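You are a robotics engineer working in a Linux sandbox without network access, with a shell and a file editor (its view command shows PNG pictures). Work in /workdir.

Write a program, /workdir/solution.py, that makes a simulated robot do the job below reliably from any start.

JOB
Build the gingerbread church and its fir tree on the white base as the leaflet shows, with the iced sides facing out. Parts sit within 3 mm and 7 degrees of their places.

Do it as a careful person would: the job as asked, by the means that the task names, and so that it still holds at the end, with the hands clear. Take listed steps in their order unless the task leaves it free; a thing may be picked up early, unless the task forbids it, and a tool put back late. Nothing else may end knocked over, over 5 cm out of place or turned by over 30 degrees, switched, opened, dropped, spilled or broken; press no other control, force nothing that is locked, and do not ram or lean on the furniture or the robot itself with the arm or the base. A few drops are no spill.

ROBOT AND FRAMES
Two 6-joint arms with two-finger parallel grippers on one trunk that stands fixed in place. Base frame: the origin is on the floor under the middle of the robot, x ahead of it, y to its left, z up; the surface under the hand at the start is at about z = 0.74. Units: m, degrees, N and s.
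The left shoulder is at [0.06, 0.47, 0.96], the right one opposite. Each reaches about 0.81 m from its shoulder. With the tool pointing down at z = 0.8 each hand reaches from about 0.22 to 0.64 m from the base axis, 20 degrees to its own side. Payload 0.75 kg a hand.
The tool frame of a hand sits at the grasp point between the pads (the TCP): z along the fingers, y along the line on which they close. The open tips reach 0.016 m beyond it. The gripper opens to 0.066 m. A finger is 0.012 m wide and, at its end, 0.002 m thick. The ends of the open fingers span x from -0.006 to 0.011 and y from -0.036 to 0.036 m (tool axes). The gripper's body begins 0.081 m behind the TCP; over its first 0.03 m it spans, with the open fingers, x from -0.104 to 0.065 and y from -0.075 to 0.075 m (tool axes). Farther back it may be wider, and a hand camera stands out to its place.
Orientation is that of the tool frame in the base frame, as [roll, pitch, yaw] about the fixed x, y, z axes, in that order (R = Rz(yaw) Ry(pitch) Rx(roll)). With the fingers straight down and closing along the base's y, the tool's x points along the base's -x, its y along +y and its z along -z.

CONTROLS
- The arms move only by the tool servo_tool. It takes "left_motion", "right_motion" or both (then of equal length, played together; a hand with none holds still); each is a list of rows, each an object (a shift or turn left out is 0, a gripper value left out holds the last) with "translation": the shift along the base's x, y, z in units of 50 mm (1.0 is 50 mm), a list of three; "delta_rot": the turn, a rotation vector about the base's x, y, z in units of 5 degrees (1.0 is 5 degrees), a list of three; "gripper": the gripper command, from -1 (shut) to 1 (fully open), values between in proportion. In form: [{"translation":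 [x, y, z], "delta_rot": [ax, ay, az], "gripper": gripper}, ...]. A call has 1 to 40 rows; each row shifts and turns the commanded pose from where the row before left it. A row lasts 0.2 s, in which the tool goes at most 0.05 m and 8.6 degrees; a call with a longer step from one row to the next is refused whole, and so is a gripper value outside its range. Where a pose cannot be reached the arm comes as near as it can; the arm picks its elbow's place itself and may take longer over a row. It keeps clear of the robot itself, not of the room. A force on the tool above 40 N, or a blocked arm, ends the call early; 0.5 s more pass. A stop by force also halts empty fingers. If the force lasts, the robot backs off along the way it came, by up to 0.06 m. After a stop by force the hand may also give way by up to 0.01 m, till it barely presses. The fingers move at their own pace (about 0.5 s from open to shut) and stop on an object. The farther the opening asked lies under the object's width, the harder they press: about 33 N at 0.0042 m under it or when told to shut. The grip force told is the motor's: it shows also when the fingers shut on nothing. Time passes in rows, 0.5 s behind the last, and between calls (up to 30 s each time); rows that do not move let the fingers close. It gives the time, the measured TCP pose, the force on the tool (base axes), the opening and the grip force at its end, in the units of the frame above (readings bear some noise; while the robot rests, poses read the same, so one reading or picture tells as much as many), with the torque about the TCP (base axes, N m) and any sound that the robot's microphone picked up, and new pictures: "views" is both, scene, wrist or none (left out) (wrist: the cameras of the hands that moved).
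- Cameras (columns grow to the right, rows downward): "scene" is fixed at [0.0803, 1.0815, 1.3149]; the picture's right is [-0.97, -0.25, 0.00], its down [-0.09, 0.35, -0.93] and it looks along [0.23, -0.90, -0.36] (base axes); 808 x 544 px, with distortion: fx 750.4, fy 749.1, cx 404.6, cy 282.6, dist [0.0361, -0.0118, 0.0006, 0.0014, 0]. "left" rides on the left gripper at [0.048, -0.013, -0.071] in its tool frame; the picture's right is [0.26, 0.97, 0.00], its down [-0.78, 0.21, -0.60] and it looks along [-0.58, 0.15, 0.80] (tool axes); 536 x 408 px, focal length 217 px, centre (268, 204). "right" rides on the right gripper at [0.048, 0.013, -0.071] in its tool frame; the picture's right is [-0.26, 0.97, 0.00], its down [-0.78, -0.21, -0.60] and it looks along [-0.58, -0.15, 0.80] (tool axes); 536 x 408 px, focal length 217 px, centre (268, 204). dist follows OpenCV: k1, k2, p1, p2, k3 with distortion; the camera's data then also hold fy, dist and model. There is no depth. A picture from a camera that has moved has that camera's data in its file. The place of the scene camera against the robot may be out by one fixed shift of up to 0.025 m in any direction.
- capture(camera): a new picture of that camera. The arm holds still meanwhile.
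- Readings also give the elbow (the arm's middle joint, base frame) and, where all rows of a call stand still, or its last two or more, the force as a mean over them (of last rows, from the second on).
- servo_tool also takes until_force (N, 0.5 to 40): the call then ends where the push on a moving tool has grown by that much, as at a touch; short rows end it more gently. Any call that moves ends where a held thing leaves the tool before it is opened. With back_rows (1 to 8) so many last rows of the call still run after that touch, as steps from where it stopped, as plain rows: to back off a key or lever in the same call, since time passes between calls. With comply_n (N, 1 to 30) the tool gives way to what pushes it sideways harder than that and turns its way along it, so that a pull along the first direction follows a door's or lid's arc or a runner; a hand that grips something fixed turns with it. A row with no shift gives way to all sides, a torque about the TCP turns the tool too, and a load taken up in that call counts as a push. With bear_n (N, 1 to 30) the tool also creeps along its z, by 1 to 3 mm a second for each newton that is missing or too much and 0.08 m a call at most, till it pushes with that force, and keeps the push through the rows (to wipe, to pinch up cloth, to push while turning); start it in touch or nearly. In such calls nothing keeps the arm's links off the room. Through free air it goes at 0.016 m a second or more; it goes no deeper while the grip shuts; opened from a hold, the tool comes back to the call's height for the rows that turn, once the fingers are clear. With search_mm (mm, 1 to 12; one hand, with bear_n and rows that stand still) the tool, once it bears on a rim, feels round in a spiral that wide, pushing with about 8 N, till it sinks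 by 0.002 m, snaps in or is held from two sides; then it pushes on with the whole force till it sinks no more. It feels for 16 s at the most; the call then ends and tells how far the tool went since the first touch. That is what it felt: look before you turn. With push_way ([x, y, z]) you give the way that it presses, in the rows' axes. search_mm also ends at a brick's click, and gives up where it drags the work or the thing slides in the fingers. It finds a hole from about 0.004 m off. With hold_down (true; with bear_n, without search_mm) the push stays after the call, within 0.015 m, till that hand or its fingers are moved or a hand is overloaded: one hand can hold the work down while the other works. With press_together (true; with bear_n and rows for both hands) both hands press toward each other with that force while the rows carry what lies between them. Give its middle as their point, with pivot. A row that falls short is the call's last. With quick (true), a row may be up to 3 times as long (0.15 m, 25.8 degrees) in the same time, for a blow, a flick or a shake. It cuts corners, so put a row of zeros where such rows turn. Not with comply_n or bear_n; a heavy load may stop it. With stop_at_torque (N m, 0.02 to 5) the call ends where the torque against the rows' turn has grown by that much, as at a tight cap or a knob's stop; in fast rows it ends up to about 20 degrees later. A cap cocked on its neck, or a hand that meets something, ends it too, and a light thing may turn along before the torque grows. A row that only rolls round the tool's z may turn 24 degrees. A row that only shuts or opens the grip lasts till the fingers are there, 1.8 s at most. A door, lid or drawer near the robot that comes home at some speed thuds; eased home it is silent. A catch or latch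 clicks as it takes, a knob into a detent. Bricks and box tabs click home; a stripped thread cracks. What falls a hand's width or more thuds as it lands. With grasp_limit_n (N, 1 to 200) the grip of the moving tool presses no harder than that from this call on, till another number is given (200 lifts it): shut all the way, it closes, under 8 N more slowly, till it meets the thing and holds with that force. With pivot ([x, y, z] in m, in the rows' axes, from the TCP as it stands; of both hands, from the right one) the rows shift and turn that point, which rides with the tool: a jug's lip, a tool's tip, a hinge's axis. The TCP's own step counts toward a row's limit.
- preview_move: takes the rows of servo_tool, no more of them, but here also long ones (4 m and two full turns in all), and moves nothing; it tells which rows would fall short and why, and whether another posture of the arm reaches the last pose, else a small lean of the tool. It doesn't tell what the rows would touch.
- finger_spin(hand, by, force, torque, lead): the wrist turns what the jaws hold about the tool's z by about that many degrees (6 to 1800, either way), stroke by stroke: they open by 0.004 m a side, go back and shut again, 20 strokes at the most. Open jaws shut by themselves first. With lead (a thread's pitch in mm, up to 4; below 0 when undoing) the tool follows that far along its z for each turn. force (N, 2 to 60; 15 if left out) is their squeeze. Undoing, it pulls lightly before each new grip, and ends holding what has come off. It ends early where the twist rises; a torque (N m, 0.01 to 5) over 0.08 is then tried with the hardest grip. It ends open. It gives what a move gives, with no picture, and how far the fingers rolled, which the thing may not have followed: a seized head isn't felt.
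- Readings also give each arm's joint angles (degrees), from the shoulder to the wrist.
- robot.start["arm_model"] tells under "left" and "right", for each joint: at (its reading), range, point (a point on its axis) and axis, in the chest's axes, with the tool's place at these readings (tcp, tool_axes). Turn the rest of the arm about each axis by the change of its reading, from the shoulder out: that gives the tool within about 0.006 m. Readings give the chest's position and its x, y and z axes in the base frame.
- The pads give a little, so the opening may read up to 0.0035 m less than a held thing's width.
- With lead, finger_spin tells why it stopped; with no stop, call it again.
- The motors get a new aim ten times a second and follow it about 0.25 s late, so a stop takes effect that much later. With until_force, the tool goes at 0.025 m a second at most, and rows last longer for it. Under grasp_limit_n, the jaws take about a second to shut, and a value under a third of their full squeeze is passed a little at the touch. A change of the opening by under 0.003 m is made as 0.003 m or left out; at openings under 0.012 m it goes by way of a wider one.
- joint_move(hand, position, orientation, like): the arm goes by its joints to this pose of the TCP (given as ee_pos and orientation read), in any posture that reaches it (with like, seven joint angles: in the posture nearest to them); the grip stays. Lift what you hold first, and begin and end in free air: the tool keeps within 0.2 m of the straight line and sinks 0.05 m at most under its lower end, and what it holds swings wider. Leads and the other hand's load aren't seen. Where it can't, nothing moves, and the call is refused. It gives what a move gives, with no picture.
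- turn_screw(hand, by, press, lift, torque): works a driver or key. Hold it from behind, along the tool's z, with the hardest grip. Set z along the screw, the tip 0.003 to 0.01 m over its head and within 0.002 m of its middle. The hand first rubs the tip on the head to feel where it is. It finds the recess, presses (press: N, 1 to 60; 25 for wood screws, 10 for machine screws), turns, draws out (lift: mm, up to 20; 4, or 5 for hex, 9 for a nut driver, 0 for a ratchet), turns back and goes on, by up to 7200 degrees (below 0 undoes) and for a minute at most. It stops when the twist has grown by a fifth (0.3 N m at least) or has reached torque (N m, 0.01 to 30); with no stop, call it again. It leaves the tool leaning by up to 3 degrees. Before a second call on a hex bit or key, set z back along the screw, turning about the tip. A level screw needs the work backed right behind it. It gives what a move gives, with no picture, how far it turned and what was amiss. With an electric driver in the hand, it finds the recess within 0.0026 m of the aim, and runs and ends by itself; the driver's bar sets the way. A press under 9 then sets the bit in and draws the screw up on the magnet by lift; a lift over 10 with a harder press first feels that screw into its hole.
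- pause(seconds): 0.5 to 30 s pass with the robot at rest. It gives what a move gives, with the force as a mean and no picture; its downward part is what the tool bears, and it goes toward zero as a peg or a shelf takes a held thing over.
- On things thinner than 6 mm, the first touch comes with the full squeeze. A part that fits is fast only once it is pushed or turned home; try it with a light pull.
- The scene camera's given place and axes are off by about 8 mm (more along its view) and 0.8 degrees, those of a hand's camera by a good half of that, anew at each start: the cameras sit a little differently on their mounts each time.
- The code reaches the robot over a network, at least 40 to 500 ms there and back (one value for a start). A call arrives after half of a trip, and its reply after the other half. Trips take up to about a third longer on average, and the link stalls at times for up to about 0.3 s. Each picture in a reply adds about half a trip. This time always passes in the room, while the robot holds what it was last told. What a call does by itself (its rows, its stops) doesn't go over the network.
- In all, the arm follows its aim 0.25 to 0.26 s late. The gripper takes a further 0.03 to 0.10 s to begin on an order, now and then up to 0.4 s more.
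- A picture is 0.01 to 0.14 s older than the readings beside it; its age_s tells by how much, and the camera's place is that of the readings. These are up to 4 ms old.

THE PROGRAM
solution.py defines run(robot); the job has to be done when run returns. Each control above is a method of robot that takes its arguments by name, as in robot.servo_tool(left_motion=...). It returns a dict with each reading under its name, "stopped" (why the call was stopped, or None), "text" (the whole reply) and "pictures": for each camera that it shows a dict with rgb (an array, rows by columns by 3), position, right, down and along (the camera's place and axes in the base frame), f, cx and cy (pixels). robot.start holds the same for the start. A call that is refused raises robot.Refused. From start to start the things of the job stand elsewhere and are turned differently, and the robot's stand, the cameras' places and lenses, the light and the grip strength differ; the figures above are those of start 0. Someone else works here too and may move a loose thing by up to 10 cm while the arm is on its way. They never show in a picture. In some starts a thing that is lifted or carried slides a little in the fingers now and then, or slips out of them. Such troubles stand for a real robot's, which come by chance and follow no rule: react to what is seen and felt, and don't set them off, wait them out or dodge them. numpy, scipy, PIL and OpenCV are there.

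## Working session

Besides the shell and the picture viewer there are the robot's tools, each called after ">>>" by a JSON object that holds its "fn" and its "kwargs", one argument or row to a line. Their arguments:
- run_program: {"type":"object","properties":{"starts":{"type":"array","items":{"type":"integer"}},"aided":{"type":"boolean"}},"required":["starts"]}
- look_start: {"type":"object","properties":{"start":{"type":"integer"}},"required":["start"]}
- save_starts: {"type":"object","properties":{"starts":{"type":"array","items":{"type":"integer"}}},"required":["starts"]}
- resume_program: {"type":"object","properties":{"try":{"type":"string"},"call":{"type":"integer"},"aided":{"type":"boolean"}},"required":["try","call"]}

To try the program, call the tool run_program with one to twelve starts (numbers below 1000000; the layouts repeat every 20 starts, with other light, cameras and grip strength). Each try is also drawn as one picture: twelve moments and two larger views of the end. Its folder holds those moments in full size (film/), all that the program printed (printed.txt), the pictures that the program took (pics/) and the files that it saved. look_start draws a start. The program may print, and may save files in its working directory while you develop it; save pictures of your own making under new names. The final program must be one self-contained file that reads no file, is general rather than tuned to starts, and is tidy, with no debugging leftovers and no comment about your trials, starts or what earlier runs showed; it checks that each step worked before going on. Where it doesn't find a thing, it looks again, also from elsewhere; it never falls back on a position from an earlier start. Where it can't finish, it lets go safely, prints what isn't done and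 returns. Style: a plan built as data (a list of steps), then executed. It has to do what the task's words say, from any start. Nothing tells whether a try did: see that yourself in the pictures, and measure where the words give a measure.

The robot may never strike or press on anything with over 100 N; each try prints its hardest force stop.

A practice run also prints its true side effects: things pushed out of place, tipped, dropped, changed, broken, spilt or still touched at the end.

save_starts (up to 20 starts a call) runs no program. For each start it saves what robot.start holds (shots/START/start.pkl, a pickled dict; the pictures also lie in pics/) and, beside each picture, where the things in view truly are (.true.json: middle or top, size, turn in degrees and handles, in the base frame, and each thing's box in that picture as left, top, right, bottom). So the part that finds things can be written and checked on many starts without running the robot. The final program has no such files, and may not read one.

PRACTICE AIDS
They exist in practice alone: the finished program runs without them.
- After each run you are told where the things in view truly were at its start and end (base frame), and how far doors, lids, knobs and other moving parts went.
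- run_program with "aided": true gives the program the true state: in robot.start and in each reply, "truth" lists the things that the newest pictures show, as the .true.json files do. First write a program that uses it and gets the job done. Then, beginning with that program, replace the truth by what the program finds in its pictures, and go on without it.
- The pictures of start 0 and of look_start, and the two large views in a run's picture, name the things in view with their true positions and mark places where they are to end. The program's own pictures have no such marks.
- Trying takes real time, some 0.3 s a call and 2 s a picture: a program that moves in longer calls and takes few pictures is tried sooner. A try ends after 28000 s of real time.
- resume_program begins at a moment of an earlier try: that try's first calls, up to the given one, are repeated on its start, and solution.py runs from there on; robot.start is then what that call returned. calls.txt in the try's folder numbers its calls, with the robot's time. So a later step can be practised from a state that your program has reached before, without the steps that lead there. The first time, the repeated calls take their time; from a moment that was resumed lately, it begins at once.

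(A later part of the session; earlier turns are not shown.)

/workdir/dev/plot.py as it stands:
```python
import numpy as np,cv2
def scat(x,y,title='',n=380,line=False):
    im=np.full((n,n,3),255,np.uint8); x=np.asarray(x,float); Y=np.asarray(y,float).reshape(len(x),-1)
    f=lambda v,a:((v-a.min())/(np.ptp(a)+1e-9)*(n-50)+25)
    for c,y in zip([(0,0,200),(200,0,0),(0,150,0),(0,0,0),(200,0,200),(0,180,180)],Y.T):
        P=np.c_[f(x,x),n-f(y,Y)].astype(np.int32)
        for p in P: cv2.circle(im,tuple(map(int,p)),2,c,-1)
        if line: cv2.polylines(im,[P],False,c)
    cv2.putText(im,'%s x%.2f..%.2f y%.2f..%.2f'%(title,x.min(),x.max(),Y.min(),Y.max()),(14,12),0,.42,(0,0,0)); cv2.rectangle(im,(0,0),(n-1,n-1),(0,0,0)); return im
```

```bash
cd /workdir && cat src/a_geom.py src/c_render.py; cat dev/mont.py; ls runs/010_start16 | head -20; cat runs/010_start16/out.txt | head -90
```

```text
from collections import namedtuple
from functools import partial
from itertools import product

import cv2
import numpy as np
from scipy.spatial.distance import cdist
from scipy.spatial.transform import Rotation

cv2.setNumThreads(1)

# ---------------------------------------------------------------- geometry
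# Lengths are in millimetres and angles in radians; a pose is a 4 x 4 matrix.

DEG = np.pi / 180
UP = np.array([0.0, 0.0, 1.0])


def about(axis, angle):
    """Rotation matrices about a coordinate axis, for one angle or many."""
    i, j = (axis + 1) % 3, (axis + 2) % 3
    out = np.zeros(np.shape(angle) + (3, 3))
    out[..., axis, axis] = 1
    out[..., i, i] = out[..., j, j] = np.cos(angle)
    out[..., j, i], out[..., i, j] = np.sin(angle), -np.sin(angle)
    return out


rx, ry, rz = (partial(about, axis) for axis in range(3))


def rot(vector):
    return cv2.Rodrigues(np.asarray(vector, float))[0]


def rotvec(matrix):
    return Rotation.from_matrix(matrix).as_rotvec()


def pose(position=(0, 0, 0), rotation=np.eye(3)):
    out = np.zeros(np.broadcast_shapes(np.shape(position)[:-1], np.shape(rotation)[:-2]) + (4, 4))
    out[..., :3, :3], out[..., :3, 3], out[..., 3, 3] = rotation, position, 1
    return out


def at(x, y, z=0.0, yaw=0.0):
    """An upright pose; the yaw is in degrees."""
    return pose((x, y, z), rz(yaw * DEG))


def inv(frame):
    return pose(-frame[:3, :3].T @ frame[:3, 3], frame[:3, :3].T)


def apply(frame, points):
    turned = np.asarray(points, float) @ np.swapaxes(frame[..., :3, :3], -1, -2)
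    return turned + (frame[:3, 3] if frame.ndim == 2 else frame[..., None, :3, 3])


def shifted(frame, by):
    return pose(frame[..., :3, 3] + by, frame[..., :3, :3])


def twist(step):
    """The pose made of a shift and a rotation vector."""
    return pose(step[:3], rot(step[3:]))


def untwist(frame):
    return np.r_[frame[:3, 3], rotvec(frame[:3, :3])]


def gap(a, b):
    """Shift and turn that lead from pose b to pose a, in the outer axes."""
    return np.r_[a[:3, 3] - b[:3, 3], rotvec(a[:3, :3] @ b[:3, :3].T)]


def yaw_of(frame):
    return np.arctan2(frame[1, 0], frame[0, 0])


def norm(vector):
    return float(np.linalg.norm(vector))


def orthonormal(columns):
    u, _, v = np.linalg.svd(np.array(columns, float).T)
    return u @ v


def spread(shift, turn):
    """Six standard deviations, from millimetres and degrees."""
    return np.r_[np.broadcast_to(shift, 3), np.broadcast_to(turn, 3) * DEG].astype(float)
from a_geom import *  # DEV

# ---------------------------------------------------------------- drawing the model


class Face:
    """A flat patch of one colour; loops that run the other way round are holes."""

    def __init__(self, loops, colour, normal=None):
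        self.loops = [np.array(loop, float) for loop in loops]
        first = self.loops[0]
        if normal is None:
            normal = np.cross(first, np.roll(first, -1, 0)).sum(0)
        self.normal = np.array(normal) / norm(normal)
        self.colour = colour


class Mesh:
    """Faces packed into arrays."""

    def __init__(self, faces):
        self.faces = faces
        self.tails = np.vstack([loop for f in faces for loop in f.loops])
        self.heads = np.vstack([np.roll(loop, -1, 0) for f in faces for loop in f.loops])
        self.cuts = np.cumsum([0] + [sum(map(len, f.loops)) for f in faces])
        self.normals = np.array([f.normal for f in faces])
        self.colours = np.array([f.colour for f in faces], float)


class Lens:
    def __init__(self, f, cx, cy, width, height):
        self.f, self.centre, self.width, self.height = f, np.array([cx, cy]), width, height

    def scaled(self, k):
        cx, cy = (self.centre + 0.5) * k - 0.5
        return Lens(self.f * k, cx, cy, int(self.width * k), int(self.height * k))

    def project(self, points):
        return points[..., :2] / np.maximum(points[..., 2:], 1e-3) * self.f + self.centre

    def rays(self, pixels):
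        flat = (np.asarray(pixels, float) - self.centre) / self.f
        return np.concatenate([flat, np.ones_like(flat[..., :1])], -1)


NEAR = 4.0


def clip_near(loop):
    out = []
    for a, b in zip(loop, np.roll(loop, -1, 0)):
        if a[2] >= NEAR:
            out.append(a)
        if (a[2] >= NEAR) != (b[2] >= NEAR):
            out.append(a + (b - a) * (NEAR - a[2]) / (b[2] - a[2]))
    return np.array(out).reshape(-1, 3)


def covered(tails, heads, left, top, width, height):
    """The pixel centres of a window that lie inside the given outline."""
    rows = np.arange(top, top + height)
    edge, row = np.nonzero((tails[:, 1:] <= rows) != (heads[:, 1:] <= rows))
    a, run = tails[edge], heads[edge] - tails[edge]
    x = a[:, 0] + (rows[row] - a[:, 1]) * run[:, 0] / run[:, 1]
    winding = np.zeros((height, width + 1), np.int8)
    column = np.clip(np.ceil(x) - left, 0, width).astype(int)
    np.add.at(winding, (row, column), np.sign(run[:, 1]).astype(np.int8))
    return np.cumsum(winding, 1, dtype=np.int8)[:, :width] != 0


def render(lens, camera, bodies):
    """Draws (mesh, pose) pairs: face numbers, 1 / depth, each face's colour and its body."""
    face_at = np.zeros((lens.height, lens.width), np.int16)
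    nearness = np.zeros(face_at.shape, np.float32)
    colours, owners = [np.zeros(3)], [-1]
    limit = np.array([lens.width, lens.height])
    us = ((np.arange(lens.width) - lens.centre[0]) / lens.f).astype(np.float32)
    vs = ((np.arange(lens.height) - lens.centre[1]) / lens.f).astype(np.float32)[:, None]
    for number, (mesh, place) in enumerate(bodies):
        local = inv(camera) @ place
        tails, normals = apply(local, mesh.tails), mesh.normals @ local[:3, :3].T
        starts = mesh.cuts[:-1]
        offsets = (normals * tails[starts]).sum(1)
        closest = np.minimum.reduceat(tails[:, 2], starts)
        farthest = np.maximum.reduceat(tails[:, 2], starts)
        flat_tails, flat_heads = lens.project(tails), lens.project(apply(local, mesh.heads))
        shade = 0.55 + 0.45 * np.clip(mesh.normals @ place[2, :3], -0.4, 1)
        for i in np.nonzero((offsets < -1e-3) & (farthest > NEAR))[0]:
            if closest[i] < NEAR:
                loops = [lens.project(clip_near(apply(local, loop))) for loop in mesh.faces[i].loops]
                a, b = np.vstack(loops), np.vstack([np.roll(loop, -1, 0) for loop in loops])
            else:
                a, b = flat_tails[starts[i]:mesh.cuts[i + 1]], flat_heads[starts[i]:mesh.cuts[i + 1]]
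            left, top = np.clip(np.ceil(a.min(0)), 0, limit).astype(int)
            right, bottom = np.clip(np.ceil(a.max(0)), 0, limit).astype(int)
            if right <= left or bottom <= top:
                continue
            plane = (normals[i] / offsets[i]).astype(np.float32)
            near = (plane[0] * us[left:right] + plane[2]) + plane[1] * vs[top:bottom]
            window = nearness[top:bottom, left:right]
            shown = covered(a, b, left, top, right - left, bottom - top) & (near > window)
            np.copyto(window, near, where=shown)
            np.copyto(face_at[top:bottom, left:right], len(colours), where=shown)
            colours.append(mesh.colours[i] * shade[i])
            owners.append(number)
    return face_at, nearness, np.array(colours, np.float32), np.array(owners)


class Drawing:
    """The model as a camera would show it, with each pixel's nearest body and depth."""

    def __init__(self, lens, camera, bodies, fineness=2):
        face_at, nearness, colours, owners = render(lens.scaled(fineness), camera, bodies)
        packed = np.c_[np.clip(colours, 0, 255), np.zeros(len(colours))].astype(np.uint8)
        large = packed.view(np.uint32)[:, 0][face_at].view(np.uint8).reshape(*face_at.shape, 4)
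        small = cv2.resize(large, (lens.width, lens.height), interpolation=cv2.INTER_AREA)
        self.rgb = small[..., :3].astype(np.float32)
        middle = (slice(fineness // 2, None, fineness),) * 2
        self.nearness = nearness[middle]
        self.owner = owners[face_at[middle]]
import sys
from PIL import Image, ImageDraw
def mont(files,out='/tmp/m.png',cols=3,scale=1.0,crop=None):
    ims=[Image.open(f).convert('RGB') if isinstance(f,str) else Image.fromarray(f) for f in files]
    if crop: ims=[i.crop(crop) for i in ims]
    ims=[i.resize((int(i.width*scale),int(i.height*scale)),Image.BICUBIC) for i in ims]
    w=max(i.width for i in ims);h=max(i.height for i in ims)
    rows=(len(ims)+cols-1)//cols
    M=Image.new('RGB',(w*min(cols,len(ims)),h*rows))
    for k,i in enumerate(ims):
        if isinstance(files[k],str): ImageDraw.Draw(i).text((2,2),files[k].split('/')[-1],fill=(255,255,0))
        else: ImageDraw.Draw(i).text((2,2),str(k),fill=(255,255,0))
        M.paste(i,((k%cols)*w,(k//cols)*h))
    M.save(out)
if __name__=='__main__':
    mont(sys.argv[3:],cols=int(sys.argv[1]),scale=float(sys.argv[2]))
calls.txt
film
film.png
log.pkl
o000.png
o001.png
o002.png
o003.png
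o004.png
o005.png
o006.png
o007.png
o008.png
o009.png
o010.png
o011.png
o012.png
o013.png
o014.png
o015.png
#0 l start 0.0 w66.0 0.0 [-0.9  1.3 -0.3] None
#1 r start 0.0 w66.0 0.0 [-0.1 -1.3  0.5] None
#2 l survey 7.7 w66.0 0.0 [ 5.1 -9.  -2.2] ('base', 2230, 0.76)
#3 l survey 10.3 w66.0 0.1 [ 8.2 -6.7 -4.3] ('base', 1921, 0.86)
#4 l above 13.8 w26.0 0.1 [-10.    6.6  -0.4] ('wide tower wall', 613, 0.59)
#5 l at 18.3 w26.0 0.0 [-9.06  5.57  0.15] ('wide tower wall', 1105, 0.27)
#6 l shut 21.1 w7.1 11.0 [-8.61  5.38 -0.09] ('wide tower wall', 531, 0.36)
#7 l lift 24.4 w7.1 10.7 [ 1.8  -1.24 -5.91] ('wide tower wall', 551, 0.34)
#8 l over [0.32 -0.10 0.32 | 0.02 0.03 -0.01] 27.6 w7.1 11.2 [-7.1  9.4 -1.2] ('wide tower wall', 523, 0.47)
#9 l pre [0.39 -0.10 0.40 | 0.11 0.14 -0.19] 30.1 w7.1 10.2 [ 0.83 -1.96  2.95] ('wide tower wall', 560, 0.44)
TRY 0 v 0 ey 0 [0.39 -0.10 0.40 | 0.11 0.14 -0.19] true z 8 [ 0.76 -0.05  6.35] [-0.32  0.74 -1.34] 3.7 -5.6 2.7
#10 l pre [0.50 -0.10 0.35 | 0.40 -0.01 -0.29] 38.7 w7.1 11.0 [ 4.16 -5.5   0.93] ('wide tower wall', 552, 0.46)
TRY 1 v 1 ey 0 [0.50 -0.10 0.35 | 0.40 -0.01 -0.29] true z 6 [ 0.32 -0.88  4.66] [-0.23  1.65  0.34] -1.0 None
#11 l pre [0.52 -0.06 0.47 | 0.55 -0.04 -0.26] 51.2 w7.1 10.4 [ 3.73 -5.74  0.8 ] ('wide tower wall', 552, 0.43)
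TRY 2 v 2 ey 0 [0.52 -0.06 0.47 | 0.55 -0.04 -0.26] true z 2 [-2.46 -0.59  0.53] [3.27 1.1  0.93] -0.9 None
#12 l pre [0.54 -0.04 0.57 | 0.70 -0.02 -0.22] 63.7 w7.1 10.0 [ 0.93 -1.86  2.87] ('wide tower wall', 562, 0.46)
TRY 3 v 0 ey -1 [0.54 -0.04 0.57 | 0.70 -0.02 -0.22] true z 10 [ 0.9  -2.12  8.92] [ 3.15  2.21 -0.28] 3.1 None
#13 l pre [0.55 -0.03 0.69 | 0.75 -0.02 -0.20] 71.6 w7.1 10.5 [ 0.63 -0.86 -0.22] ('wide tower wall', 570, 0.47)
TRY 4 v 1 ey -1 [0.55 -0.03 0.69 | 0.75 -0.02 -0.20] true z 2 [ 0.27 -0.31  0.44] [-1.38 -2.72 -1.01] 1.3 None
#14 l pre [0.52 -0.01 0.83 | 0.79 -0.04 -0.13] 84.0 w7.1 10.9 [ 3.55 -5.95  1.46] ('wide tower wall', 566, 0.45)
TRY 5 v 2 ey -1 [0.52 -0.01 0.83 | 0.79 -0.04 -0.13] true z 6 [-0.68 -1.    3.75] [ 2.98 -1.17  2.55] 2.2 None
#15 l pre [0.50 0.01 0.92 | 0.77 -0.05 0.01] 96.2 w7.1 10.5 [ 1.12 -1.63  2.98] ('wide tower wall', 600, 0.47)
TRY 6 v 0 ey 1 [0.50 0.01 0.92 | 0.77 -0.05 0.01] true z 10 [1.78 1.82 8.14] [-1.71  1.39 -1.16] 5.2 None
#16 l pre [0.53 0.02 0.85 | 0.81 -0.05 -0.13] 103.9 w7.1 10.2 [ 3.54 -4.92  1.96] ('wide tower wall', 607, 0.47)
TRY 7 v 1 ey 1 [0.53 0.02 0.85 | 0.81 -0.05 -0.13] true z 7 [0.62 0.43 4.7 ] [ 0.54  1.76 -0.57] 1.5 None
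#17 l pre [0.48 0.05 1.09 | 0.88 -0.01 -0.02] 116.0 w7.1 10.8 [-1.16  1.97 -0.41] ('wide tower wall', 586, 0.45)
TRY 8 v 2 ey 1 [0.48 0.05 1.09 | 0.88 -0.01 -0.02] true z 6 [0.2  1.27 3.62] [-1.6   0.59  0.56] -1.6 None
#18 l pre [0.51 0.06 1.19 | 0.92 0.01 0.05] 128.1 w7.1 9.7 [ 1.1  -2.11  3.12] ('wide tower wall', 597, 0.46)
TRY 9 v 0 ey 0 [0.51 0.06 1.19 | 0.92 0.01 0.05] true z 10 [-0.38  2.94  7.56] [ 1.08 -1.22 -3.14] 3.2 -8.4 3.0
#19 l pre [0.45 0.08 1.35 | 0.66 0.29 0.21] 137.1 w7.1 10.3 [ 3.91 -5.13  2.24] ('wide tower wall', 600, 0.5)
TRY 10 v 1 ey 0 [0.45 0.08 1.35 | 0.66 0.29 0.21] true z 7 [0.97 0.58 3.88] [ 1.   -2.54 -1.5 ] -0.2 -2.3 8.3
#20 l pre [0.50 0.09 1.24 | 1.39 1.32 -0.07] 150.8 w7.1 10.3 [ 4.82 -7.03 -0.4 ] ('wide tower wall', 576, 0.42)
TRY 11 v 2 ey 0 [0.50 0.09 1.24 | 1.39 1.32 -0.07] true z 4 [-5.24 -0.38  1.7 ] [2.4  0.84 0.78] 1.7 None
#21 l pre [0.52 0.13 1.25 | 1.34 1.42 -0.08] 163.2 w7.1 10.0 [-0.67  0.    2.76] ('wide tower wall', 574, 0.45)
TRY 12 v 0 ey -2 [0.52 0.13 1.25 | 1.34 1.42 -0.08] true z 8 [-0.08 -1.43  5.83] [-1.22 -1.42 -2.29] 3.2 -6.0 3.5
#22 l pre [0.50 0.17 1.47 | 0.86 -0.04 -0.07] 172.0 w7.1 10.7 [ 0.88 -1.11  3.  ] ('wide tower wall', 567, 0.48)
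TRY 13 v 1 ey -2 [0.50 0.17 1.47 | 0.86 -0.04 -0.07] true z 8 [ 5.1  -1.78  6.49] [-1.32  1.42 -2.23] 4.2 -2.3 8.6
#23 l pre [0.51 0.17 1.25 | 1.49 1.86 -0.14] 185.7 w7.1 10.5 [ 3.57 -5.28  1.15] ('wide tower wall', 577, 0.38)
TRY 14 v 2 ey -2 [0.51 0.17 1.25 | 1.49 1.86 -0.14] true z 6 [-4.78 -3.02  4.4 ] [ 2.04 -2.18  0.56] 1.2 None
#24 l pre [0.46 0.20 1.23 | 1.42 1.99 -0.03] 198.0 w7.1 10.7 [-3.69  5.23  0.35] ('wide tower wall', 617, 0.45)
TRY 15 v 0 ey 2 [0.46 0.20 1.23 | 1.42 1.99 -0.03] true z 10 [-0.05  5.04  7.24] [ 1.43  0.07 -2.96] 1.5 -8.9 0.8
#25 l pre [0.44 0.21 2.09 | 0.77 2.16 0.13] 206.9 w7.1 10.2 [ 2.35 -2.87  2.39] ('wide tower wall', 599, 0.38)
TRY 16 v 1 ey 2 [0.44 0.21 2.09 | 0.77 2.16 0.13] true z 8 [-0.37  5.51  5.22] [ 2.51  1.79 -2.43] 3.6 -2.8 7.4
#26 l pre [0.31 0.25 1.68 | 0.28 3.06 0.15] 220.8 w7.1 10.6 [ 5.28 -7.32  0.4 ] ('wide tower wall', 601, 0.4)
TRY 17 v 2 ey 2 [0.31 0.25 1.68 | 0.28 3.06 0.15] true z 5 [-5.87  4.24  1.89] [3.35 3.57 3.17] 0.5 None
#27 l pre [0.31 0.25 1.44 | 0.42 3.03 0.12] 233.1 w7.1 10.3 [ 0.5  -1.15  3.3 ] ('wide tower wall', 592, 0.46)
TRY 18 v 0 ey 0 [0.31 0.25 1.44 | 0.42 3.03 0.12] true z 12 [1.06 1.31 9.56] [-1.78  0.91 -2.22] 7.8 -3.3 12.3
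#28 l pre [0.03 0.25 0.70 | 0.58 5.43 0.07] 243.1 w6.5 26.4 [ 0.34 -0.8   2.54] ('wide tower wall', 627, 0.43)
TRY 19 v 1 ey 0 [0.03 0.25 0.70 | 0.58 5.43 0.07] true z 13 [-2.29  0.29 10.67] [ 1.57 -0.72 -4.88] 0.8 -8.5 3.5
#29 l pre [0.10 0.26 0.89 | 0.67 5.90 -0.12] 256.9 w6.5 26.3 [ 3.07 -3.93  0.99] ('wide tower wall', 621, 0.38)
TRY 20 v 2 ey 0 [0.10 0.26 0.89 | 0.67 5.90 -0.12] true z 5 [-2.09 -0.45  1.89] [ 4.16 -0.4   2.79] 2.9 None
#30 l pre [0.13 0.26 0.67 | 0.76 5.90 -0.20] 269.1 w6.5 26.4 [-2.9   4.23  0.69] ('wide tower wall', 651, 0.42)
TRY 21 v 0 ey -3 [0.13 0.26 0.67 | 0.76 5.90 -0.20] true z 10 [-0.28 -0.41  7.29] [ 0.6  -5.63 -1.92] 3.0 -1.8 8.5
#31 l pre [0.23 0.24 0.40 | 1.37 6.45 -0.42] 278.4 w6.5 26.4 [ 0.46 -1.1   1.25] ('wide tower wall', 629, 0.45)
TRY 22 v 1 ey -3 [0.23 0.24 0.40 | 1.37 6.45 -0.42] true z 8 [-1.65 -2.76  5.38] [ 2.68 -5.41 -1.28] 2.4 -1.2 8.6
#32 l pre [0.19 0.25 0.57 | 1.24 6.53 -0.29] 292.4 w6.5 26.1 [ 4.19 -5.6   0.99] ('wide tower wall', 632, 0.39)
TRY 23 v 2 ey -3 [0.19 0.25 0.57 | 1.24 6.53 -0.29] true z 5 [-2.12 -2.02  2.14] [ 4.37 -4.32  0.43] 1.1 None
#33 l pre [0.17 0.27 0.77 | 1.07 6.56 -0.20] 304.8 w6.5 26.0 [ 0.61 -0.7   3.5 ] ('wide tower wall', 665, 0.4)
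TRY 24 v 0 ey 3 [0.17 0.27 0.77 | 1.07 6.56 -0.20] true z 10 [1.01 5.53 7.68] [ 3.87  1.81 -0.37] 2.4 None
#34 l pre [0.15 0.27 0.82 | 1.02 6.61 -0.17] 312.5 w6.5 26.6 [ 2.94 -3.94  1.99] ('wide tower wall', 663, 0.49)
TRY 25 v 1 ey 3 [0.15 0.27 0.82 | 1.02 6.61 -0.17] true z 6 [-0.72  8.21  3.56] [ 2.81 -0.98  1.23] 1.0 None
#35 l pre [0.16 0.28 0.80 | 0.97 6.59 -0.23] 325.2 w6.5 25.9 [ 2.29 -2.62  0.23] ('wide tower wall', 652, 0.38)
TRY 26 v 2 ey 3 [0.16 0.28 0.80 | 0.97 6.59 -0.23] true z 6 [-0.29  3.28  3.41] [1.1  0.9  0.92] 1.4 None
```

View /workdir/start0/pics/000_scene.png

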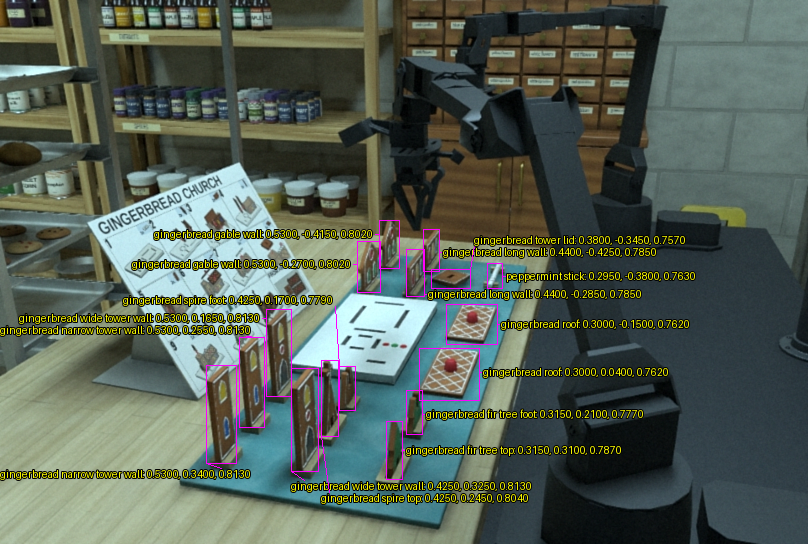

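View /workdir/start0/pics/000_left.png

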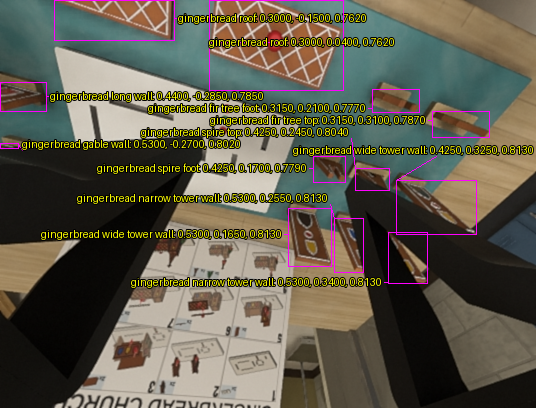

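View /workdir/start0/pics/000_right.png

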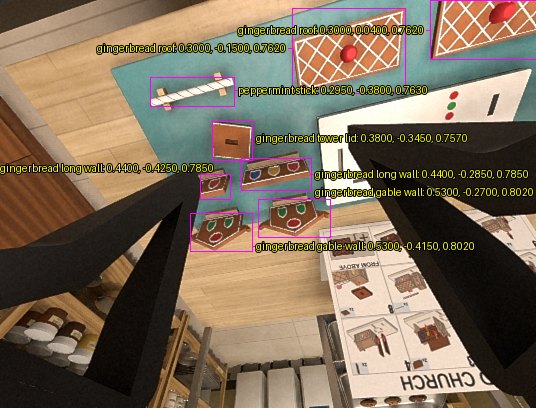

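```bash
cd /workdir/dev && cat t17.py t18.py; cat > t19.py <<'E'
from common import *
D=pickle.load(open('/workdir/runs/010_start8/D.pkl','rb'))
print(D[3]['r']['text'][:1500])
for h in SIDE:
  for m in (0,1):
    d=[x for x in D if x['tag'][0]==m]
    aim=np.array([x['seq'][h][-1] for x in d]); q=np.array([x['q'][h] for x in d])
    ja=np.array([x['r'][h+'_joint angles'] for x in d])[:,[0,1,3,4,5,6]]
    sg=np.sign([np.corrcoef(ja[:,k],q[:,k])[0,1] for k in range(6)])
    print(h,m,'ja vs q',(ja*sg-q/DEG).std(0))
    r=(aim-q)/DEG; print(' std',r.std(0)); print(np.corrcoef(r.T))
    print(' lag1',[round(np.corrcoef(r[1:,k],r[:-1,k])[0,1],2) for k in range(6)])
    r2=aim/DEG-ja*sg; print(' std with ja',r2.std(0))
E
python3 t19.py
```

```text
from common import *
from i_plan import *
from plot import scat
ims=[]
D=pickle.load(open(sys.argv[1],'rb'))
for h in SIDE:
  for m in sorted({d['tag'][0] for d in D}):
    X=[d for d in D if d['tag'][0]==m][2:]
    q=np.array([d['q'][h] for d in X])/DEG; aim=np.array([d['seq'][h][-1] for d in X])/DEG; o=[]
    for j in range(6):
      c,d=np.meshgrid(np.mean(aim[:,j]-q[:,j])+np.arange(-.3,.3,.01),np.arange(0,1.2,.01)); c,d=c.ravel()[:,None],d.ravel()[:,None]
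      r=np.sqrt(((np.clip(q[:-1,j],aim[1:,j]-c-d,aim[1:,j]-c+d)-q[1:,j])**2).mean(1)); k=r.argmin(); o.append((c[k,0],d[k,0],r[k]))
      if h=='left' and m in (0,1,5): ims.append(scat(np.diff(q[:,j]),(aim-q)[1:,j],'m%d j%d'%(m,j),300))
    o=np.array(o).T; print(h[0],m,'c',o[0],'d',o[1],'res',o[2])
mont(ims,cols=6)
from common import *
from i_plan import *
from plot import scat
ims=[]
D=pickle.load(open('../runs/010_start8/D.pkl','rb'))
X=[d for d in D if d['tag'][0] in (0,1)][2:]
for h in SIDE:
    q=np.array([d['q'][h] for d in X])/DEG; aim=np.array([d['seq'][h][-1] for d in X])/DEG; e=aim-q
    ja=np.array([d['r'][h+'_joint angles'] for d in X])[:,[0,1,3,4,5,6]]
    print((np.abs(ja)-np.abs(q)).std(0)); print(np.corrcoef(e.T))
    for j in (3,4,5):
        ims.append(scat(aim[:,j],q[:,j],'q vs aim j%d'%j))
    ims.append(scat(range(len(e)),e[:,4],'e4',line=True));ims.append(scat(range(len(e)),e[:,5],'e5',line=True))
    for j in (2,3,4,5):
        ims.append(scat(aim[:,j],e[:,j],'e vs aim j%d'%j))
    ims.append(scat(aim[:,5]-aim[:,0],e[:,5],'e5 vs yaw'))
mont(ims,cols=5)
time: 20.5
left_ee_pos: [0.4231, 0.1304, 0.9172]
left_orientation: [-177.7, 0.9, 91.7]
left_wrist_force: [11.3, -10.2, -0.1]
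left_ft_torque: [0.07, 0.14, -0.03]
left_grip_width: 0.03
left_grip_force: 0.1
left_joint angles: [42.2, 31.7, 0.0, 71.2, 2.3, 78.2, -46.7]
left_elbow: [0.2138, 0.3299, 1.184]
right_ee_pos: [0.4307, -0.1331, 0.919]
right_orientation: [176.6, -2.8, -82.6]
right_wrist_force: [-9.2, -8.1, -1.7]
right_ft_torque: [0.14, -0.19, 0.01]
right_grip_width: 0.03
right_grip_force: 0.0
right_joint angles: [42.4, 35.1, 0.0, 65.2, -0.4, 84.2, -54.9]
right_elbow: [0.223, -0.3211, 1.1708]
left joints allow a turn about the tool's z of: [120.0, -220.0]
right joints allow a turn about the tool's z of: [230.0, -120.0]
chest position: [0.0, -0.0001, 0.96]
chest axes: [[1.0, 0.0, 0.0], [0.0, 1.0, 0.0], [0.0, 0.0, 1.0]]
left 0 ja vs q [0.04 0.05 0.07 0.05 0.06 0.04]
 std [0.14 0.74 0.37 0.1  0.2  0.13]
[[ 1.    0.07  0.02 -0.22 -0.12  0.37]
 [ 0.07  1.   -0.7  -0.08  0.43 -0.02]
 [ 0.02 -0.7   1.    0.21 -0.63 -0.16]
 [-0.22 -0.08  0.21  1.   -0.19 -0.36]
 [-0.12  0.43 -0.63 -0.19  1.    0.21]
 [ 0.37 -0.02 -0.16 -0.36  0.21  1.  ]]
 lag1 [np.float64(-0.16), np.float64(0.46), np.float64(0.37), np.float64(-0.48), np.float64(0.44), np.float64(0.21)]
 std with ja [0.14 0.74 0.39 0.1  0.19 0.14]
left 1 ja vs q [0.03 0.04 0.05 0.04 0.05 0.05]
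 std [0.13 0.7  0.26 0.1  0.17 0.17]
[[ 1.    0.07 -0.15 -0.24  0.06  0.39]
 [ 0.07  1.   -0.66 -0.21  0.23  0.06]
 [-0.15 -0.66  1.    0.11 -0.48  0.02]
 [-0.24 -0.21  0.11  1.    0.08 -0.37]
 [ 0.06  0.23 -0.48  0.08  1.   -0.28]
 [ 0.39  0.06  0.02 -0.37 -0.28  1.  ]]
 lag1 [np.float64(-0.11), np.float64(0.35), np.float64(0.1), np.float64(0.27), np.float64(0.14), np.float64(0.1)]
 std with ja [0.14 0.71 0.26 0.11 0.17 0.15]
right 0 ja vs q [0.03 0.03 0.05 0.04 0.05 0.04]
 std [0.13 0.72 0.34 0.11 0.18 0.17]
[[ 1.    0.13 -0.14 -0.01 -0.06  0.14]
 [ 0.13  1.   -0.64 -0.    0.34 -0.09]
 [-0.14 -0.64  1.   -0.05 -0.67  0.14]
 [-0.01 -0.   -0.05  1.    0.04 -0.32]
 [-0.06  0.34 -0.67  0.04  1.   -0.22]
 [ 0.14 -0.09  0.14 -0.32 -0.22  1.  ]]
 lag1 [np.float64(-0.09), np.float64(0.26), np.float64(0.21), np.float64(-0.33), np.float64(0.21), np.float64(0.22)]
 std with ja [0.14 0.72 0.34 0.11 0.17 0.17]
right 1 ja vs q [0.03 0.04 0.07 0.04 0.06 0.04]
 std [0.14 0.67 0.31 0.08 0.17 0.14]
[[ 1.   -0.27  0.27 -0.11 -0.27  0.09]
 [-0.27  1.   -0.69 -0.02  0.34 -0.01]
 [ 0.27 -0.69  1.    0.03 -0.73  0.06]
 [-0.11 -0.02  0.03  1.    0.12 -0.09]
 [-0.27  0.34 -0.73  0.12  1.   -0.15]
 [ 0.09 -0.01  0.06 -0.09 -0.15  1.  ]]
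 lag1 [np.float64(-0.01), np.float64(0.13), np.float64(0.18), np.float64(-0.0), np.float64(-0.01), np.float64(-0.02)]
 std with ja [0.15 0.66 0.3  0.08 0.16 0.14]
```

```bash
cd /workdir/dev && python3 t17.py ../runs/010_start8/D.pkl; cat t3.py t4.py t5.py; ls ../runs/006_start4 | head
```

```text
l 0 c [-0.19 -0.34  0.27  0.16 -0.09 -0.31] d [0.13 0.85 0.33 0.07 0.02 0.01] res [0.06 0.12 0.25 0.08 0.19 0.14]
l 1 c [-0.26 -0.28  0.3   0.22 -0.08 -0.44] d [0.13 0.76 0.2  0.04 0.   0.  ] res [0.06 0.08 0.19 0.1  0.18 0.17]
l 2 c [-0.29 -0.28  0.38  0.26 -0.09 -0.42] d [0.21 0.96 0.5  0.19 0.23 0.12] res [0.07 0.12 0.22 0.12 0.26 0.14]
l 3 c [-0.32 -0.01 -0.07  0.29  0.06 -0.43] d [0.15 0.89 0.46 0.19 0.18 0.13] res [0.06 0.08 0.2  0.13 0.19 0.12]
l 4 c [-0.35 -0.1  -0.07  0.32  0.1  -0.51] d [0.17 0.89 0.48 0.2  0.21 0.12] res [0.09 0.12 0.24 0.16 0.2  0.12]
l 5 c [ 0.   -1.21 -0.4  -0.04 -0.04 -0.05] d [0.19 0.76 0.29 0.16 0.1  0.19] res [0.05 0.04 0.11 0.14 0.1  0.13]
r 0 c [ 0.11  0.16 -0.34 -0.1   0.25 -0.5 ] d [0.12 0.78 0.26 0.07 0.07 0.02] res [0.07 0.14 0.23 0.09 0.17 0.18]
r 1 c [ 0.12  0.17 -0.42 -0.14  0.29 -0.47] d [0.14 0.73 0.23 0.02 0.04 0.  ] res [0.06 0.08 0.22 0.08 0.16 0.14]
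r 2 c [ 0.08  0.07 -0.28 -0.11  0.21 -0.34] d [0.19 0.87 0.46 0.22 0.22 0.1 ] res [0.08 0.17 0.31 0.13 0.22 0.15]
r 3 c [ 0.08  0.31 -0.6  -0.13  0.35 -0.36] d [0.19 0.84 0.41 0.2  0.14 0.15] res [0.07 0.1  0.18 0.12 0.2  0.14]
r 4 c [ 0.1   0.34 -0.59 -0.12  0.27 -0.38] d [0.19 0.89 0.47 0.2  0.2  0.11] res [0.09 0.14 0.27 0.14 0.21 0.14]
r 5 c [ 0.02 -1.19 -0.42  0.06 -0.03 -0.05] d [0.17 0.85 0.4  0.22 0.24 0.07] res [0.06 0.12 0.21 0.11 0.23 0.12]
from armfit import *
s=int(sys.argv[1])
L=pickle.load(open(f'/workdir/runs/006_start{s}/log.pkl','rb')); B=list(kit(P).values()); h='left'
np.set_printoptions(precision=2,suppress=True,linewidth=220,sign=' ',floatmode='fixed')
corr=None;out=[]
for i,r in enumerate(L):
    if i==0 or not r['pictures']: continue
    c=r['pictures'][h]; c0=shifted(cam_of(c),-OFF[s])
    if corr is None:
        cam,m=locate(c['rgb'],c0,B); cam,m=locate(c['rgb'],cam,B)
    else: cam,m=locate(c['rgb'],c0@corr,B,rough=r['tag'] in('press','side','g'))
    cam,m=locate(c['rgb'],cam,B,rough=False)
    corr=inv(c0)@cam
    out.append(dict(i=i,tag=r['tag'],cam=cam,c0=c0,cmd=r['cmd'],q=(m.w>.3).mean(),f=r[h+'_wrist_force'],qr=kin.qread(r,h)))
pickle.dump(out,open(f'ramp{s}.pkl','wb'))
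from armfit import *
s=int(sys.argv[1]);h='left'
np.set_printoptions(precision=2,suppress=True,linewidth=220,sign=' ',floatmode='fixed')
O=pickle.load(open(f'ramp{s}.pkl','rb'))
def m_(T): T=shifted(T,OFF[s]);T[:3,3]/=1000;return T@kin.inv(kin.MOUNT[h])
for o in O:
    Tt,Tr=m_(o['cam']),m_(o['c0']); qt,qr,qc=kin.ik(h,Tt),kin.ik(h,Tr),kin.ik(h,o['cmd'])
    if o['tag'].startswith('pre') and o['tag']!='press': q0=(qt,qr,qc);T0=(Tt,Tr)
    print(o['i'],o['tag'],'%.2f'%o['q'],'cmd %.2f'%((qc-q0[2]).sum()/DEG),(qr-q0[1])/DEG,(qt-q0[0])/DEG,(kin.perr(Tt,T0[0]))[:3],(kin.perr(Tt,T0[0])-kin.perr(Tr,T0[1]))[:3])
from armfit import *
ims=[]
for s in (4,11):
  L=pickle.load(open(f'/workdir/runs/006_start{s}/log.pkl','rb')); B=list(kit(P).values()); h='left'
  O={o['i']:o for o in pickle.load(open(f'ramp{s}.pkl','rb'))}
  corr=inv(O[109]['c0'])@O[109]['cam']
  for i in sorted(O):
    if i<109: continue
    c=L[i]['pictures'][h]; cam=O[i]['c0']@corr
    hid=darkmask(c['rgb']); res=[]
    for sel in (lambda b:b==2,lambda b:b>2):
        cc=cam
        for sc,reach,c0,c1,fi in [(.25,4,12,4,3),(.25,4,12,4,3),(.5,5,8,2,2),(.5,4,5,1.5,2),(1,4,3,.8,2),(1,2,1,.6,3)]:
            m=Matches(c['rgb'],hid,LENS,cc,B,reach,sc,fi); m.score=m.score*sel(m.body); cc=solve(m,LENS,cc,B,c0,c1)
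        res.append((cc,(m.w[sel(m.body)]>.3).mean()))
    e=gap(res[1][0]@inv(res[0][0])@at(460,-50),at(460,-50))
    print(s,i,L[i]['tag'],e[:3],e[3:]/DEG,round(res[0][1],2),round(res[1][1],2),L[i]['left_wrist_force'])
    if i in(112,122,sorted(O)[-1]): ims.append(overlay(c['rgb'],LENS,res[0][0],B,1))
mont(ims,cols=3)
calls.txt
film
film.png
log.pkl
out.txt
pics
printed.txt
solution.py
```

```bash
cd /workdir/dev && python3 t4.py 4 | sed -n 1,108p | cut -c1-170 | awk 'NR%1==0' | sed 's/  */ /g' | sed -n 30,100p
```

```text
50 j1 0.79 cmd -1.40 [ 0.11 0.28 -0.17 -0.09 0.12 -0.21] [ 0.09 0.22 -0.02 -0.09 0.05 -0.22] [-0.14 0.69 -1.78] [-0.48 0.11 -0.11]
51 j1 0.79 cmd -1.60 [ 0.07 0.09 -0.13 -0.09 0.11 -0.24] [ 0.09 0.05 0.00 -0.10 0.03 -0.22] [ 0.09 0.51 -0.49] [-0.20 0.35 -0.29]
52 j1 0.79 cmd -1.80 [ 0.07 -0.06 -0.06 -0.18 0.28 -0.20] [ 0.09 -0.00 -0.01 -0.15 0.22 -0.18] [-0.37 0.67 0.10] [-0.01 0.33 -0.70]
53 pre2 0.80 cmd 0.00 [ 0.00 0.00 0.00 0.00 0.00 0.00] [ 0.00 0.00 0.00 0.00 0.00 0.00] [ 0.00 0.00 0.00] [ 0.00 0.00 0.00]
54 j2 0.80 cmd 0.12 [-0.01 0.01 0.45 0.02 -0.28 0.00] [ 0.00 0.03 0.39 -0.00 -0.22 -0.00] [-1.20 0.90 -2.09] [ 0.06 -0.03 0.09]
55 j2 0.80 cmd 0.24 [-0.02 0.01 0.44 0.17 -0.22 -0.01] [ 0.00 0.03 0.41 0.19 -0.18 0.00] [-1.04 1.56 -2.23] [ 0.16 0.19 -0.01]
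56 j2 0.79 cmd 0.36 [ 0.00 0.03 0.43 0.10 0.07 0.02] [ 0.01 0.04 0.42 0.13 0.02 -0.00] [-1.75 1.87 -2.27] [ 0.19 -0.07 0.05]
57 j2 0.79 cmd 0.24 [-0.00 0.08 0.41 0.10 0.11 0.02] [ 0.01 0.08 0.38 0.10 0.16 0.03] [-2.10 2.01 -2.50] [ 0.02 0.02 0.16]
58 j2 0.79 cmd 0.12 [-0.00 0.08 0.41 0.10 0.12 0.02] [ 0.01 0.10 0.37 0.10 0.15 0.03] [-2.07 1.99 -2.56] [ 0.05 -0.00 0.10]
59 j2 0.80 cmd -0.00 [ 0.00 0.16 0.21 0.10 0.15 0.02] [ 0.01 0.17 0.18 0.10 0.18 0.02] [-1.41 1.51 -2.35] [ 0.02 -0.02 0.07]
60 j2 0.79 cmd -0.12 [ 0.00 0.21 -0.08 0.08 0.34 0.05] [ 0.01 0.24 -0.11 0.10 0.35 0.03] [-0.68 0.99 -1.54] [ 0.11 0.03 -0.04]
61 j2 0.79 cmd -0.24 [ 0.01 0.26 -0.33 0.10 0.39 0.03] [ 0.01 0.25 -0.32 0.10 0.39 0.03] [ 0.14 0.41 -0.70] [-0.02 0.03 0.01]
62 j2 0.79 cmd -0.36 [ 0.02 0.28 -0.35 0.10 0.40 0.04] [ 0.01 0.28 -0.35 0.11 0.41 0.02] [ 0.18 0.36 -0.75] [-0.08 -0.01 0.06]
63 j2 0.81 cmd -0.48 [ 0.01 0.29 -0.43 0.10 0.41 0.04] [ 0.01 0.28 -0.40 0.11 0.39 0.02] [ 0.42 0.18 -0.58] [-0.10 0.04 0.01]
64 j2 0.79 cmd -0.60 [ 0.01 0.26 -0.42 0.02 0.03 0.10] [ 0.01 0.30 -0.47 0.00 0.06 0.08] [ 1.48 -0.92 -0.44] [ 0.01 -0.07 -0.12]
65 j2 0.80 cmd -0.72 [ 0.02 0.25 -0.42 0.02 0.10 0.10] [ 0.01 0.31 -0.48 0.01 0.10 0.08] [ 1.41 -0.88 -0.45] [ 0.11 -0.17 -0.20]
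66 j2 0.80 cmd -0.84 [ 0.01 0.32 -0.82 0.00 0.41 0.09] [ 0.01 0.31 -0.78 0.01 0.39 0.08] [ 1.98 -1.29 0.99] [-0.03 0.14 -0.06]
67 j2 0.81 cmd -0.96 [-0.01 0.29 -1.03 0.02 0.54 0.07] [ 0.02 0.31 -1.00 0.01 0.52 0.09] [ 2.60 -1.72 2.00] [ 0.07 0.28 -0.32]
68 pre3 0.80 cmd 0.00 [ 0.00 0.00 0.00 0.00 0.00 0.00] [ 0.00 0.00 0.00 0.00 0.00 0.00] [ 0.00 0.00 0.00] [ 0.00 0.00 0.00]
69 j3 0.79 cmd 0.20 [-0.00 0.00 0.06 0.64 -0.04 -0.18] [ 0.01 0.00 0.02 0.66 0.00 -0.15] [ 1.19 1.87 -0.17] [ 0.16 0.14 0.14]
70 j3 0.80 cmd 0.40 [-0.01 0.01 0.11 0.63 -0.10 -0.19] [ 0.01 0.00 0.09 0.65 -0.07 -0.15] [ 1.07 1.93 -0.50] [ 0.14 0.22 0.11]
71 j3 0.80 cmd 0.60 [-0.01 -0.00 0.15 0.63 -0.12 -0.19] [ 0.01 0.01 0.09 0.65 -0.07 -0.15] [ 1.03 1.97 -0.60] [ 0.22 0.15 0.13]
72 j3 0.79 cmd 0.40 [-0.00 0.01 0.15 0.63 -0.12 -0.19] [ 0.01 0.01 0.10 0.65 -0.06 -0.15] [ 0.98 2.02 -0.66] [ 0.18 0.19 0.18]
73 j3 0.79 cmd 0.20 [ 0.00 0.03 0.16 0.64 -0.11 -0.21] [ 0.01 0.01 0.14 0.65 -0.08 -0.15] [ 0.86 2.12 -0.80] [ 0.09 0.12 0.25]
74 j3 0.80 cmd -0.00 [ 0.01 0.01 0.20 0.63 -0.12 -0.21] [ 0.02 0.01 0.16 0.64 -0.08 -0.15] [ 0.72 2.19 -0.95] [ 0.07 0.10 0.11]
75 j3 0.79 cmd -0.20 [-0.00 0.03 0.18 0.63 -0.11 -0.22] [ 0.01 0.02 0.17 0.64 -0.08 -0.15] [ 0.67 2.19 -1.02] [ 0.02 0.19 0.14]
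76 j3 0.80 cmd -0.40 [-0.02 0.02 0.21 0.03 -0.22 -0.05] [ 0.01 0.02 0.19 0.07 -0.15 -0.00] [-0.31 0.59 -1.06] [ 0.08 0.33 0.13]
77 j3 0.80 cmd -0.60 [-0.02 0.01 0.25 0.02 -0.25 -0.06] [ 0.01 0.03 0.20 0.04 -0.19 -0.01] [-0.29 0.46 -1.18] [ 0.21 0.21 0.11]
78 j3 0.79 cmd -0.80 [ 0.02 0.05 0.19 -0.34 -0.05 -0.01] [ 0.01 0.02 0.22 -0.33 -0.03 -0.00] [-1.50 -0.15 -1.14] [-0.15 -0.02 0.16]
79 j3 0.79 cmd -1.00 [ 0.02 0.05 0.18 -0.34 -0.04 -0.00] [ 0.01 0.03 0.21 -0.34 -0.02 0.01] [-1.51 -0.17 -1.14] [-0.15 -0.04 0.17]
80 j3 0.79 cmd -1.20 [ 0.02 0.00 0.26 -0.94 -0.13 0.15] [ 0.00 0.03 0.21 -0.88 -0.08 0.16] [-2.41 -1.74 -1.11] [ 0.12 -0.10 0.13]
81 j3 0.79 cmd -1.40 [ 0.02 0.02 0.26 -0.95 -0.13 0.15] [ 0.00 0.03 0.21 -0.93 -0.08 0.17] [-2.50 -1.87 -1.16] [ 0.05 -0.24 0.19]
82 pre4 0.80 cmd 0.00 [ 0.00 0.00 0.00 0.00 0.00 0.00] [ 0.00 0.00 0.00 0.00 0.00 0.00] [ 0.00 0.00 0.00] [ 0.00 0.00 0.00]
83 j4 0.78 cmd 0.10 [ 0.00 0.00 -0.01 -0.00 0.01 -0.00] [ 0.00 -0.00 0.00 -0.01 0.04 0.01] [-0.13 0.09 0.00] [-0.12 0.09 0.01]
84 j4 0.79 cmd 0.20 [-0.01 -0.00 0.01 -0.01 0.03 -0.00] [-0.00 0.00 0.01 -0.00 0.06 -0.00] [-0.22 0.14 -0.07] [-0.09 0.12 -0.05]
85 j4 0.79 cmd 0.30 [-0.01 -0.01 0.06 -0.01 0.01 -0.01] [-0.00 0.00 0.03 -0.01 0.06 -0.00] [-0.32 0.19 -0.15] [ 0.06 0.04 0.09]
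86 j4 0.78 cmd 0.20 [-0.01 -0.01 0.09 -0.01 0.03 -0.01] [ 0.00 -0.01 0.11 -0.01 0.04 0.01] [-0.60 0.40 -0.40] [-0.09 0.13 -0.04]
87 j4 0.78 cmd 0.10 [-0.05 -0.01 0.13 -0.02 0.03 -0.04] [ 0.00 -0.01 0.11 -0.01 0.09 0.01] [-0.75 0.51 -0.42] [ 0.21 0.41 0.07]
88 j4 0.80 cmd -0.00 [-0.05 -0.02 0.13 -0.02 0.05 -0.04] [-0.00 -0.00 0.09 -0.00 0.10 -0.00] [-0.73 0.47 -0.39] [ 0.23 0.37 -0.00]
89 j4 0.79 cmd -0.10 [-0.06 -0.01 0.11 -0.01 0.05 -0.05] [-0.00 0.00 0.08 -0.01 0.11 0.01] [-0.69 0.46 -0.35] [ 0.26 0.47 0.03]
90 j4 0.79 cmd -0.20 [-0.05 -0.01 0.06 -0.01 0.17 -0.04] [-0.00 0.00 0.03 -0.01 0.23 0.01] [-0.84 0.56 -0.14] [ 0.20 0.40 0.09]
91 j4 0.79 cmd -0.30 [-0.06 -0.01 0.02 -0.10 -0.04 -0.04] [-0.01 0.01 0.02 -0.09 -0.04 -0.00] [-0.19 -0.28 -0.18] [ 0.25 0.42 -0.23]
92 j4 0.80 cmd -0.40 [-0.05 -0.01 0.02 -0.11 -0.05 -0.04] [-0.00 0.01 0.02 -0.10 -0.04 0.00] [-0.20 -0.28 -0.20] [ 0.24 0.42 -0.16]
93 j4 0.79 cmd -0.50 [-0.05 -0.00 -0.00 -0.11 -0.04 -0.02] [-0.01 0.02 -0.00 -0.09 -0.04 -0.01] [-0.12 -0.35 -0.15] [ 0.21 0.36 -0.20]
94 j4 0.79 cmd -0.60 [-0.04 0.01 -0.04 0.07 -0.57 -0.04] [-0.00 0.02 0.01 0.08 -0.59 -0.01] [ 1.73 -0.97 -0.29] [ 0.09 0.43 -0.35]
95 j4 0.79 cmd -0.70 [-0.03 0.02 -0.02 0.08 -0.58 -0.03] [-0.00 0.02 0.03 0.08 -0.61 -0.00] [ 1.67 -0.91 -0.40] [ 0.04 0.38 -0.36]
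96 pre5 0.78 cmd 0.00 [ 0.00 0.00 0.00 0.00 0.00 0.00] [ 0.00 0.00 0.00 0.00 0.00 0.00] [ 0.00 0.00 0.00] [ 0.00 0.00 0.00]
97 j5 0.79 cmd 0.20 [-0.00 -0.01 0.01 0.00 -0.02 0.00] [-0.00 -0.00 -0.00 0.00 -0.01 0.00] [ 0.06 -0.04 0.04] [ 0.04 -0.03 0.03]
98 j5 0.78 cmd 0.40 [-0.00 0.02 -0.03 0.01 -0.01 -0.00] [ 0.00 0.00 -0.02 -0.00 -0.01 0.01] [ 0.13 -0.08 0.08] [ 0.00 0.04 0.06]
99 j5 0.79 cmd 0.60 [ 0.01 0.00 -0.07 -0.08 -0.23 0.50] [ 0.01 0.00 -0.02 -0.09 -0.29 0.51] [ 0.79 -0.83 0.02] [-0.05 0.05 -0.29]
100 j5 0.80 cmd 0.40 [ 0.00 -0.01 -0.05 -0.09 -0.23 0.49] [ 0.01 0.01 -0.01 -0.09 -0.29 0.51] [ 0.75 -0.81 -0.05] [ 0.02 0.07 -0.35]
101 j5 0.78 cmd 0.20 [ 0.00 0.01 -0.05 -0.09 -0.23 0.49] [ 0.01 0.01 -0.00 -0.10 -0.30 0.52] [ 0.72 -0.75 -0.12] [-0.00 0.11 -0.31]
102 j5 0.79 cmd -0.00 [-0.00 -0.05 0.05 -0.10 -0.27 0.19] [ 0.01 0.01 0.02 -0.09 -0.30 0.18] [ 0.63 -0.73 -0.17] [ 0.19 -0.01 -0.36]
103 j5 0.79 cmd -0.20 [ 0.00 -0.03 0.05 -0.10 -0.27 0.19] [ 0.01 0.01 0.02 -0.09 -0.30 0.18] [ 0.58 -0.69 -0.24] [ 0.16 0.02 -0.32]
104 j5 0.80 cmd -0.40 [ 0.03 -0.02 0.06 -0.09 -0.28 -0.12] [ 0.00 0.01 0.03 -0.08 -0.29 -0.16] [ 0.50 -0.68 -0.31] [-0.03 -0.28 -0.18]
105 j5 0.79 cmd -0.60 [ 0.02 -0.03 0.08 -0.09 -0.28 -0.13] [ 0.00 0.02 0.04 -0.08 -0.29 -0.16] [ 0.47 -0.62 -0.38] [ 0.05 -0.23 -0.24]
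106 j5 0.80 cmd -0.80 [ 0.01 -0.01 0.08 -0.08 -0.22 -0.49] [ 0.00 0.02 0.04 -0.09 -0.19 -0.51] [ 0.18 -0.43 -0.36] [ 0.00 -0.09 -0.09]
107 j5 0.79 cmd -1.00 [ 0.01 -0.01 0.08 -0.08 -0.23 -0.49] [ 0.01 0.02 0.04 -0.09 -0.19 -0.51] [ 0.19 -0.43 -0.34] [ 0.01 -0.09 -0.08]
109 press 0.78 cmd -0.00 [ 0.02 2.16 0.95 -0.08 -3.81 -0.11] [ 0.01 2.16 1.03 -0.10 -3.87 -0.09] [ 1.69 -1.29 -24.11] [-0.11 0.15 -0.43]
110 press 0.77 cmd 0.00 [ 0.02 2.73 1.17 -0.07 -4.53 -0.12] [ 0.00 2.76 1.16 -0.09 -4.54 -0.10] [ 1.64 -1.25 -30.07] [ 0.10 -0.06 -0.37]
111 press 0.73 cmd 0.00 [ 0.01 3.35 1.31 -0.08 -5.33 -0.12] [ 0.00 3.32 1.42 -0.09 -5.42 -0.08] [ 1.64 -1.16 -36.17] [ 0.07 0.27 -0.28]
112 press 0.72 cmd 0.00 [ 0.03 3.94 1.45 -0.08 -6.02 -0.10] [ 0.00 3.88 1.58 -0.08 -6.14 -0.08] [ 1.55 -1.04 -41.90] [ 0.02 0.04 -0.08]
113 press 0.71 cmd 0.00 [ 0.04 4.32 1.53 -0.07 -6.52 -0.09] [-0.00 4.20 1.71 -0.08 -6.63 -0.10] [ 1.48 -0.99 -45.34] [-0.21 0.13 0.14]
114 press 0.70 cmd 0.00 [ 0.03 4.32 1.56 -0.06 -6.66 -0.10] [-0.01 4.14 1.83 -0.07 -6.81 -0.10] [ 1.58 -1.05 -45.38] [-0.32 0.23 0.23]
115 press 0.71 cmd 0.00 [ 0.02 4.30 1.57 -0.06 -6.77 -0.13] [-0.01 4.08 1.97 -0.05 -7.03 -0.09] [ 1.66 -1.10 -45.47] [-0.44 0.46 0.09]
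116 press 0.62 cmd -0.00 [ 0.07 4.33 1.53 -0.09 -7.13 -0.06] [ 0.01 3.90 2.37 -0.05 -7.72 0.20] [ 2.18 -1.19 -45.75] [-1.28 0.98 -0.18]
117 press 0.48 cmd -2.26 [ 0.04 4.42 1.22 -0.25 -7.34 0.07] [ 0.09 4.18 1.87 -0.40 -7.66 0.86] [ 3.61 -2.61 -45.94] [-1.30 1.58 -1.03]
118 press 0.29 cmd -2.81 [-0.03 4.93 0.26 0.01 -7.63 0.07] [ 0.03 4.81 0.81 -0.22 -7.06 1.75] [ 5.55 -4.14 -46.81] [-3.67 3.15 -1.77]
119 side 0.27 cmd -2.75 [ 0.03 5.06 0.00 -0.20 -7.70 0.34] [ 0.07 4.94 0.61 -0.50 -7.16 2.16] [ 6.29 -5.19 -47.01] [-4.03 3.01 -1.97]
120 side 0.27 cmd -2.68 [ 0.03 5.14 -0.18 -0.15 -7.53 0.33] [ 0.11 5.13 0.23 -0.45 -6.69 2.20] [ 6.61 -4.91 -46.95] [-3.96 3.31 -1.99]
121 side 0.26 cmd -2.28 [ 0.14 5.19 -0.26 -0.46 -7.61 0.96] [ 0.22 5.19 0.12 -0.78 -6.73 2.88] [ 7.17 -5.28 -46.99] [-4.02 3.28 -2.04]
```

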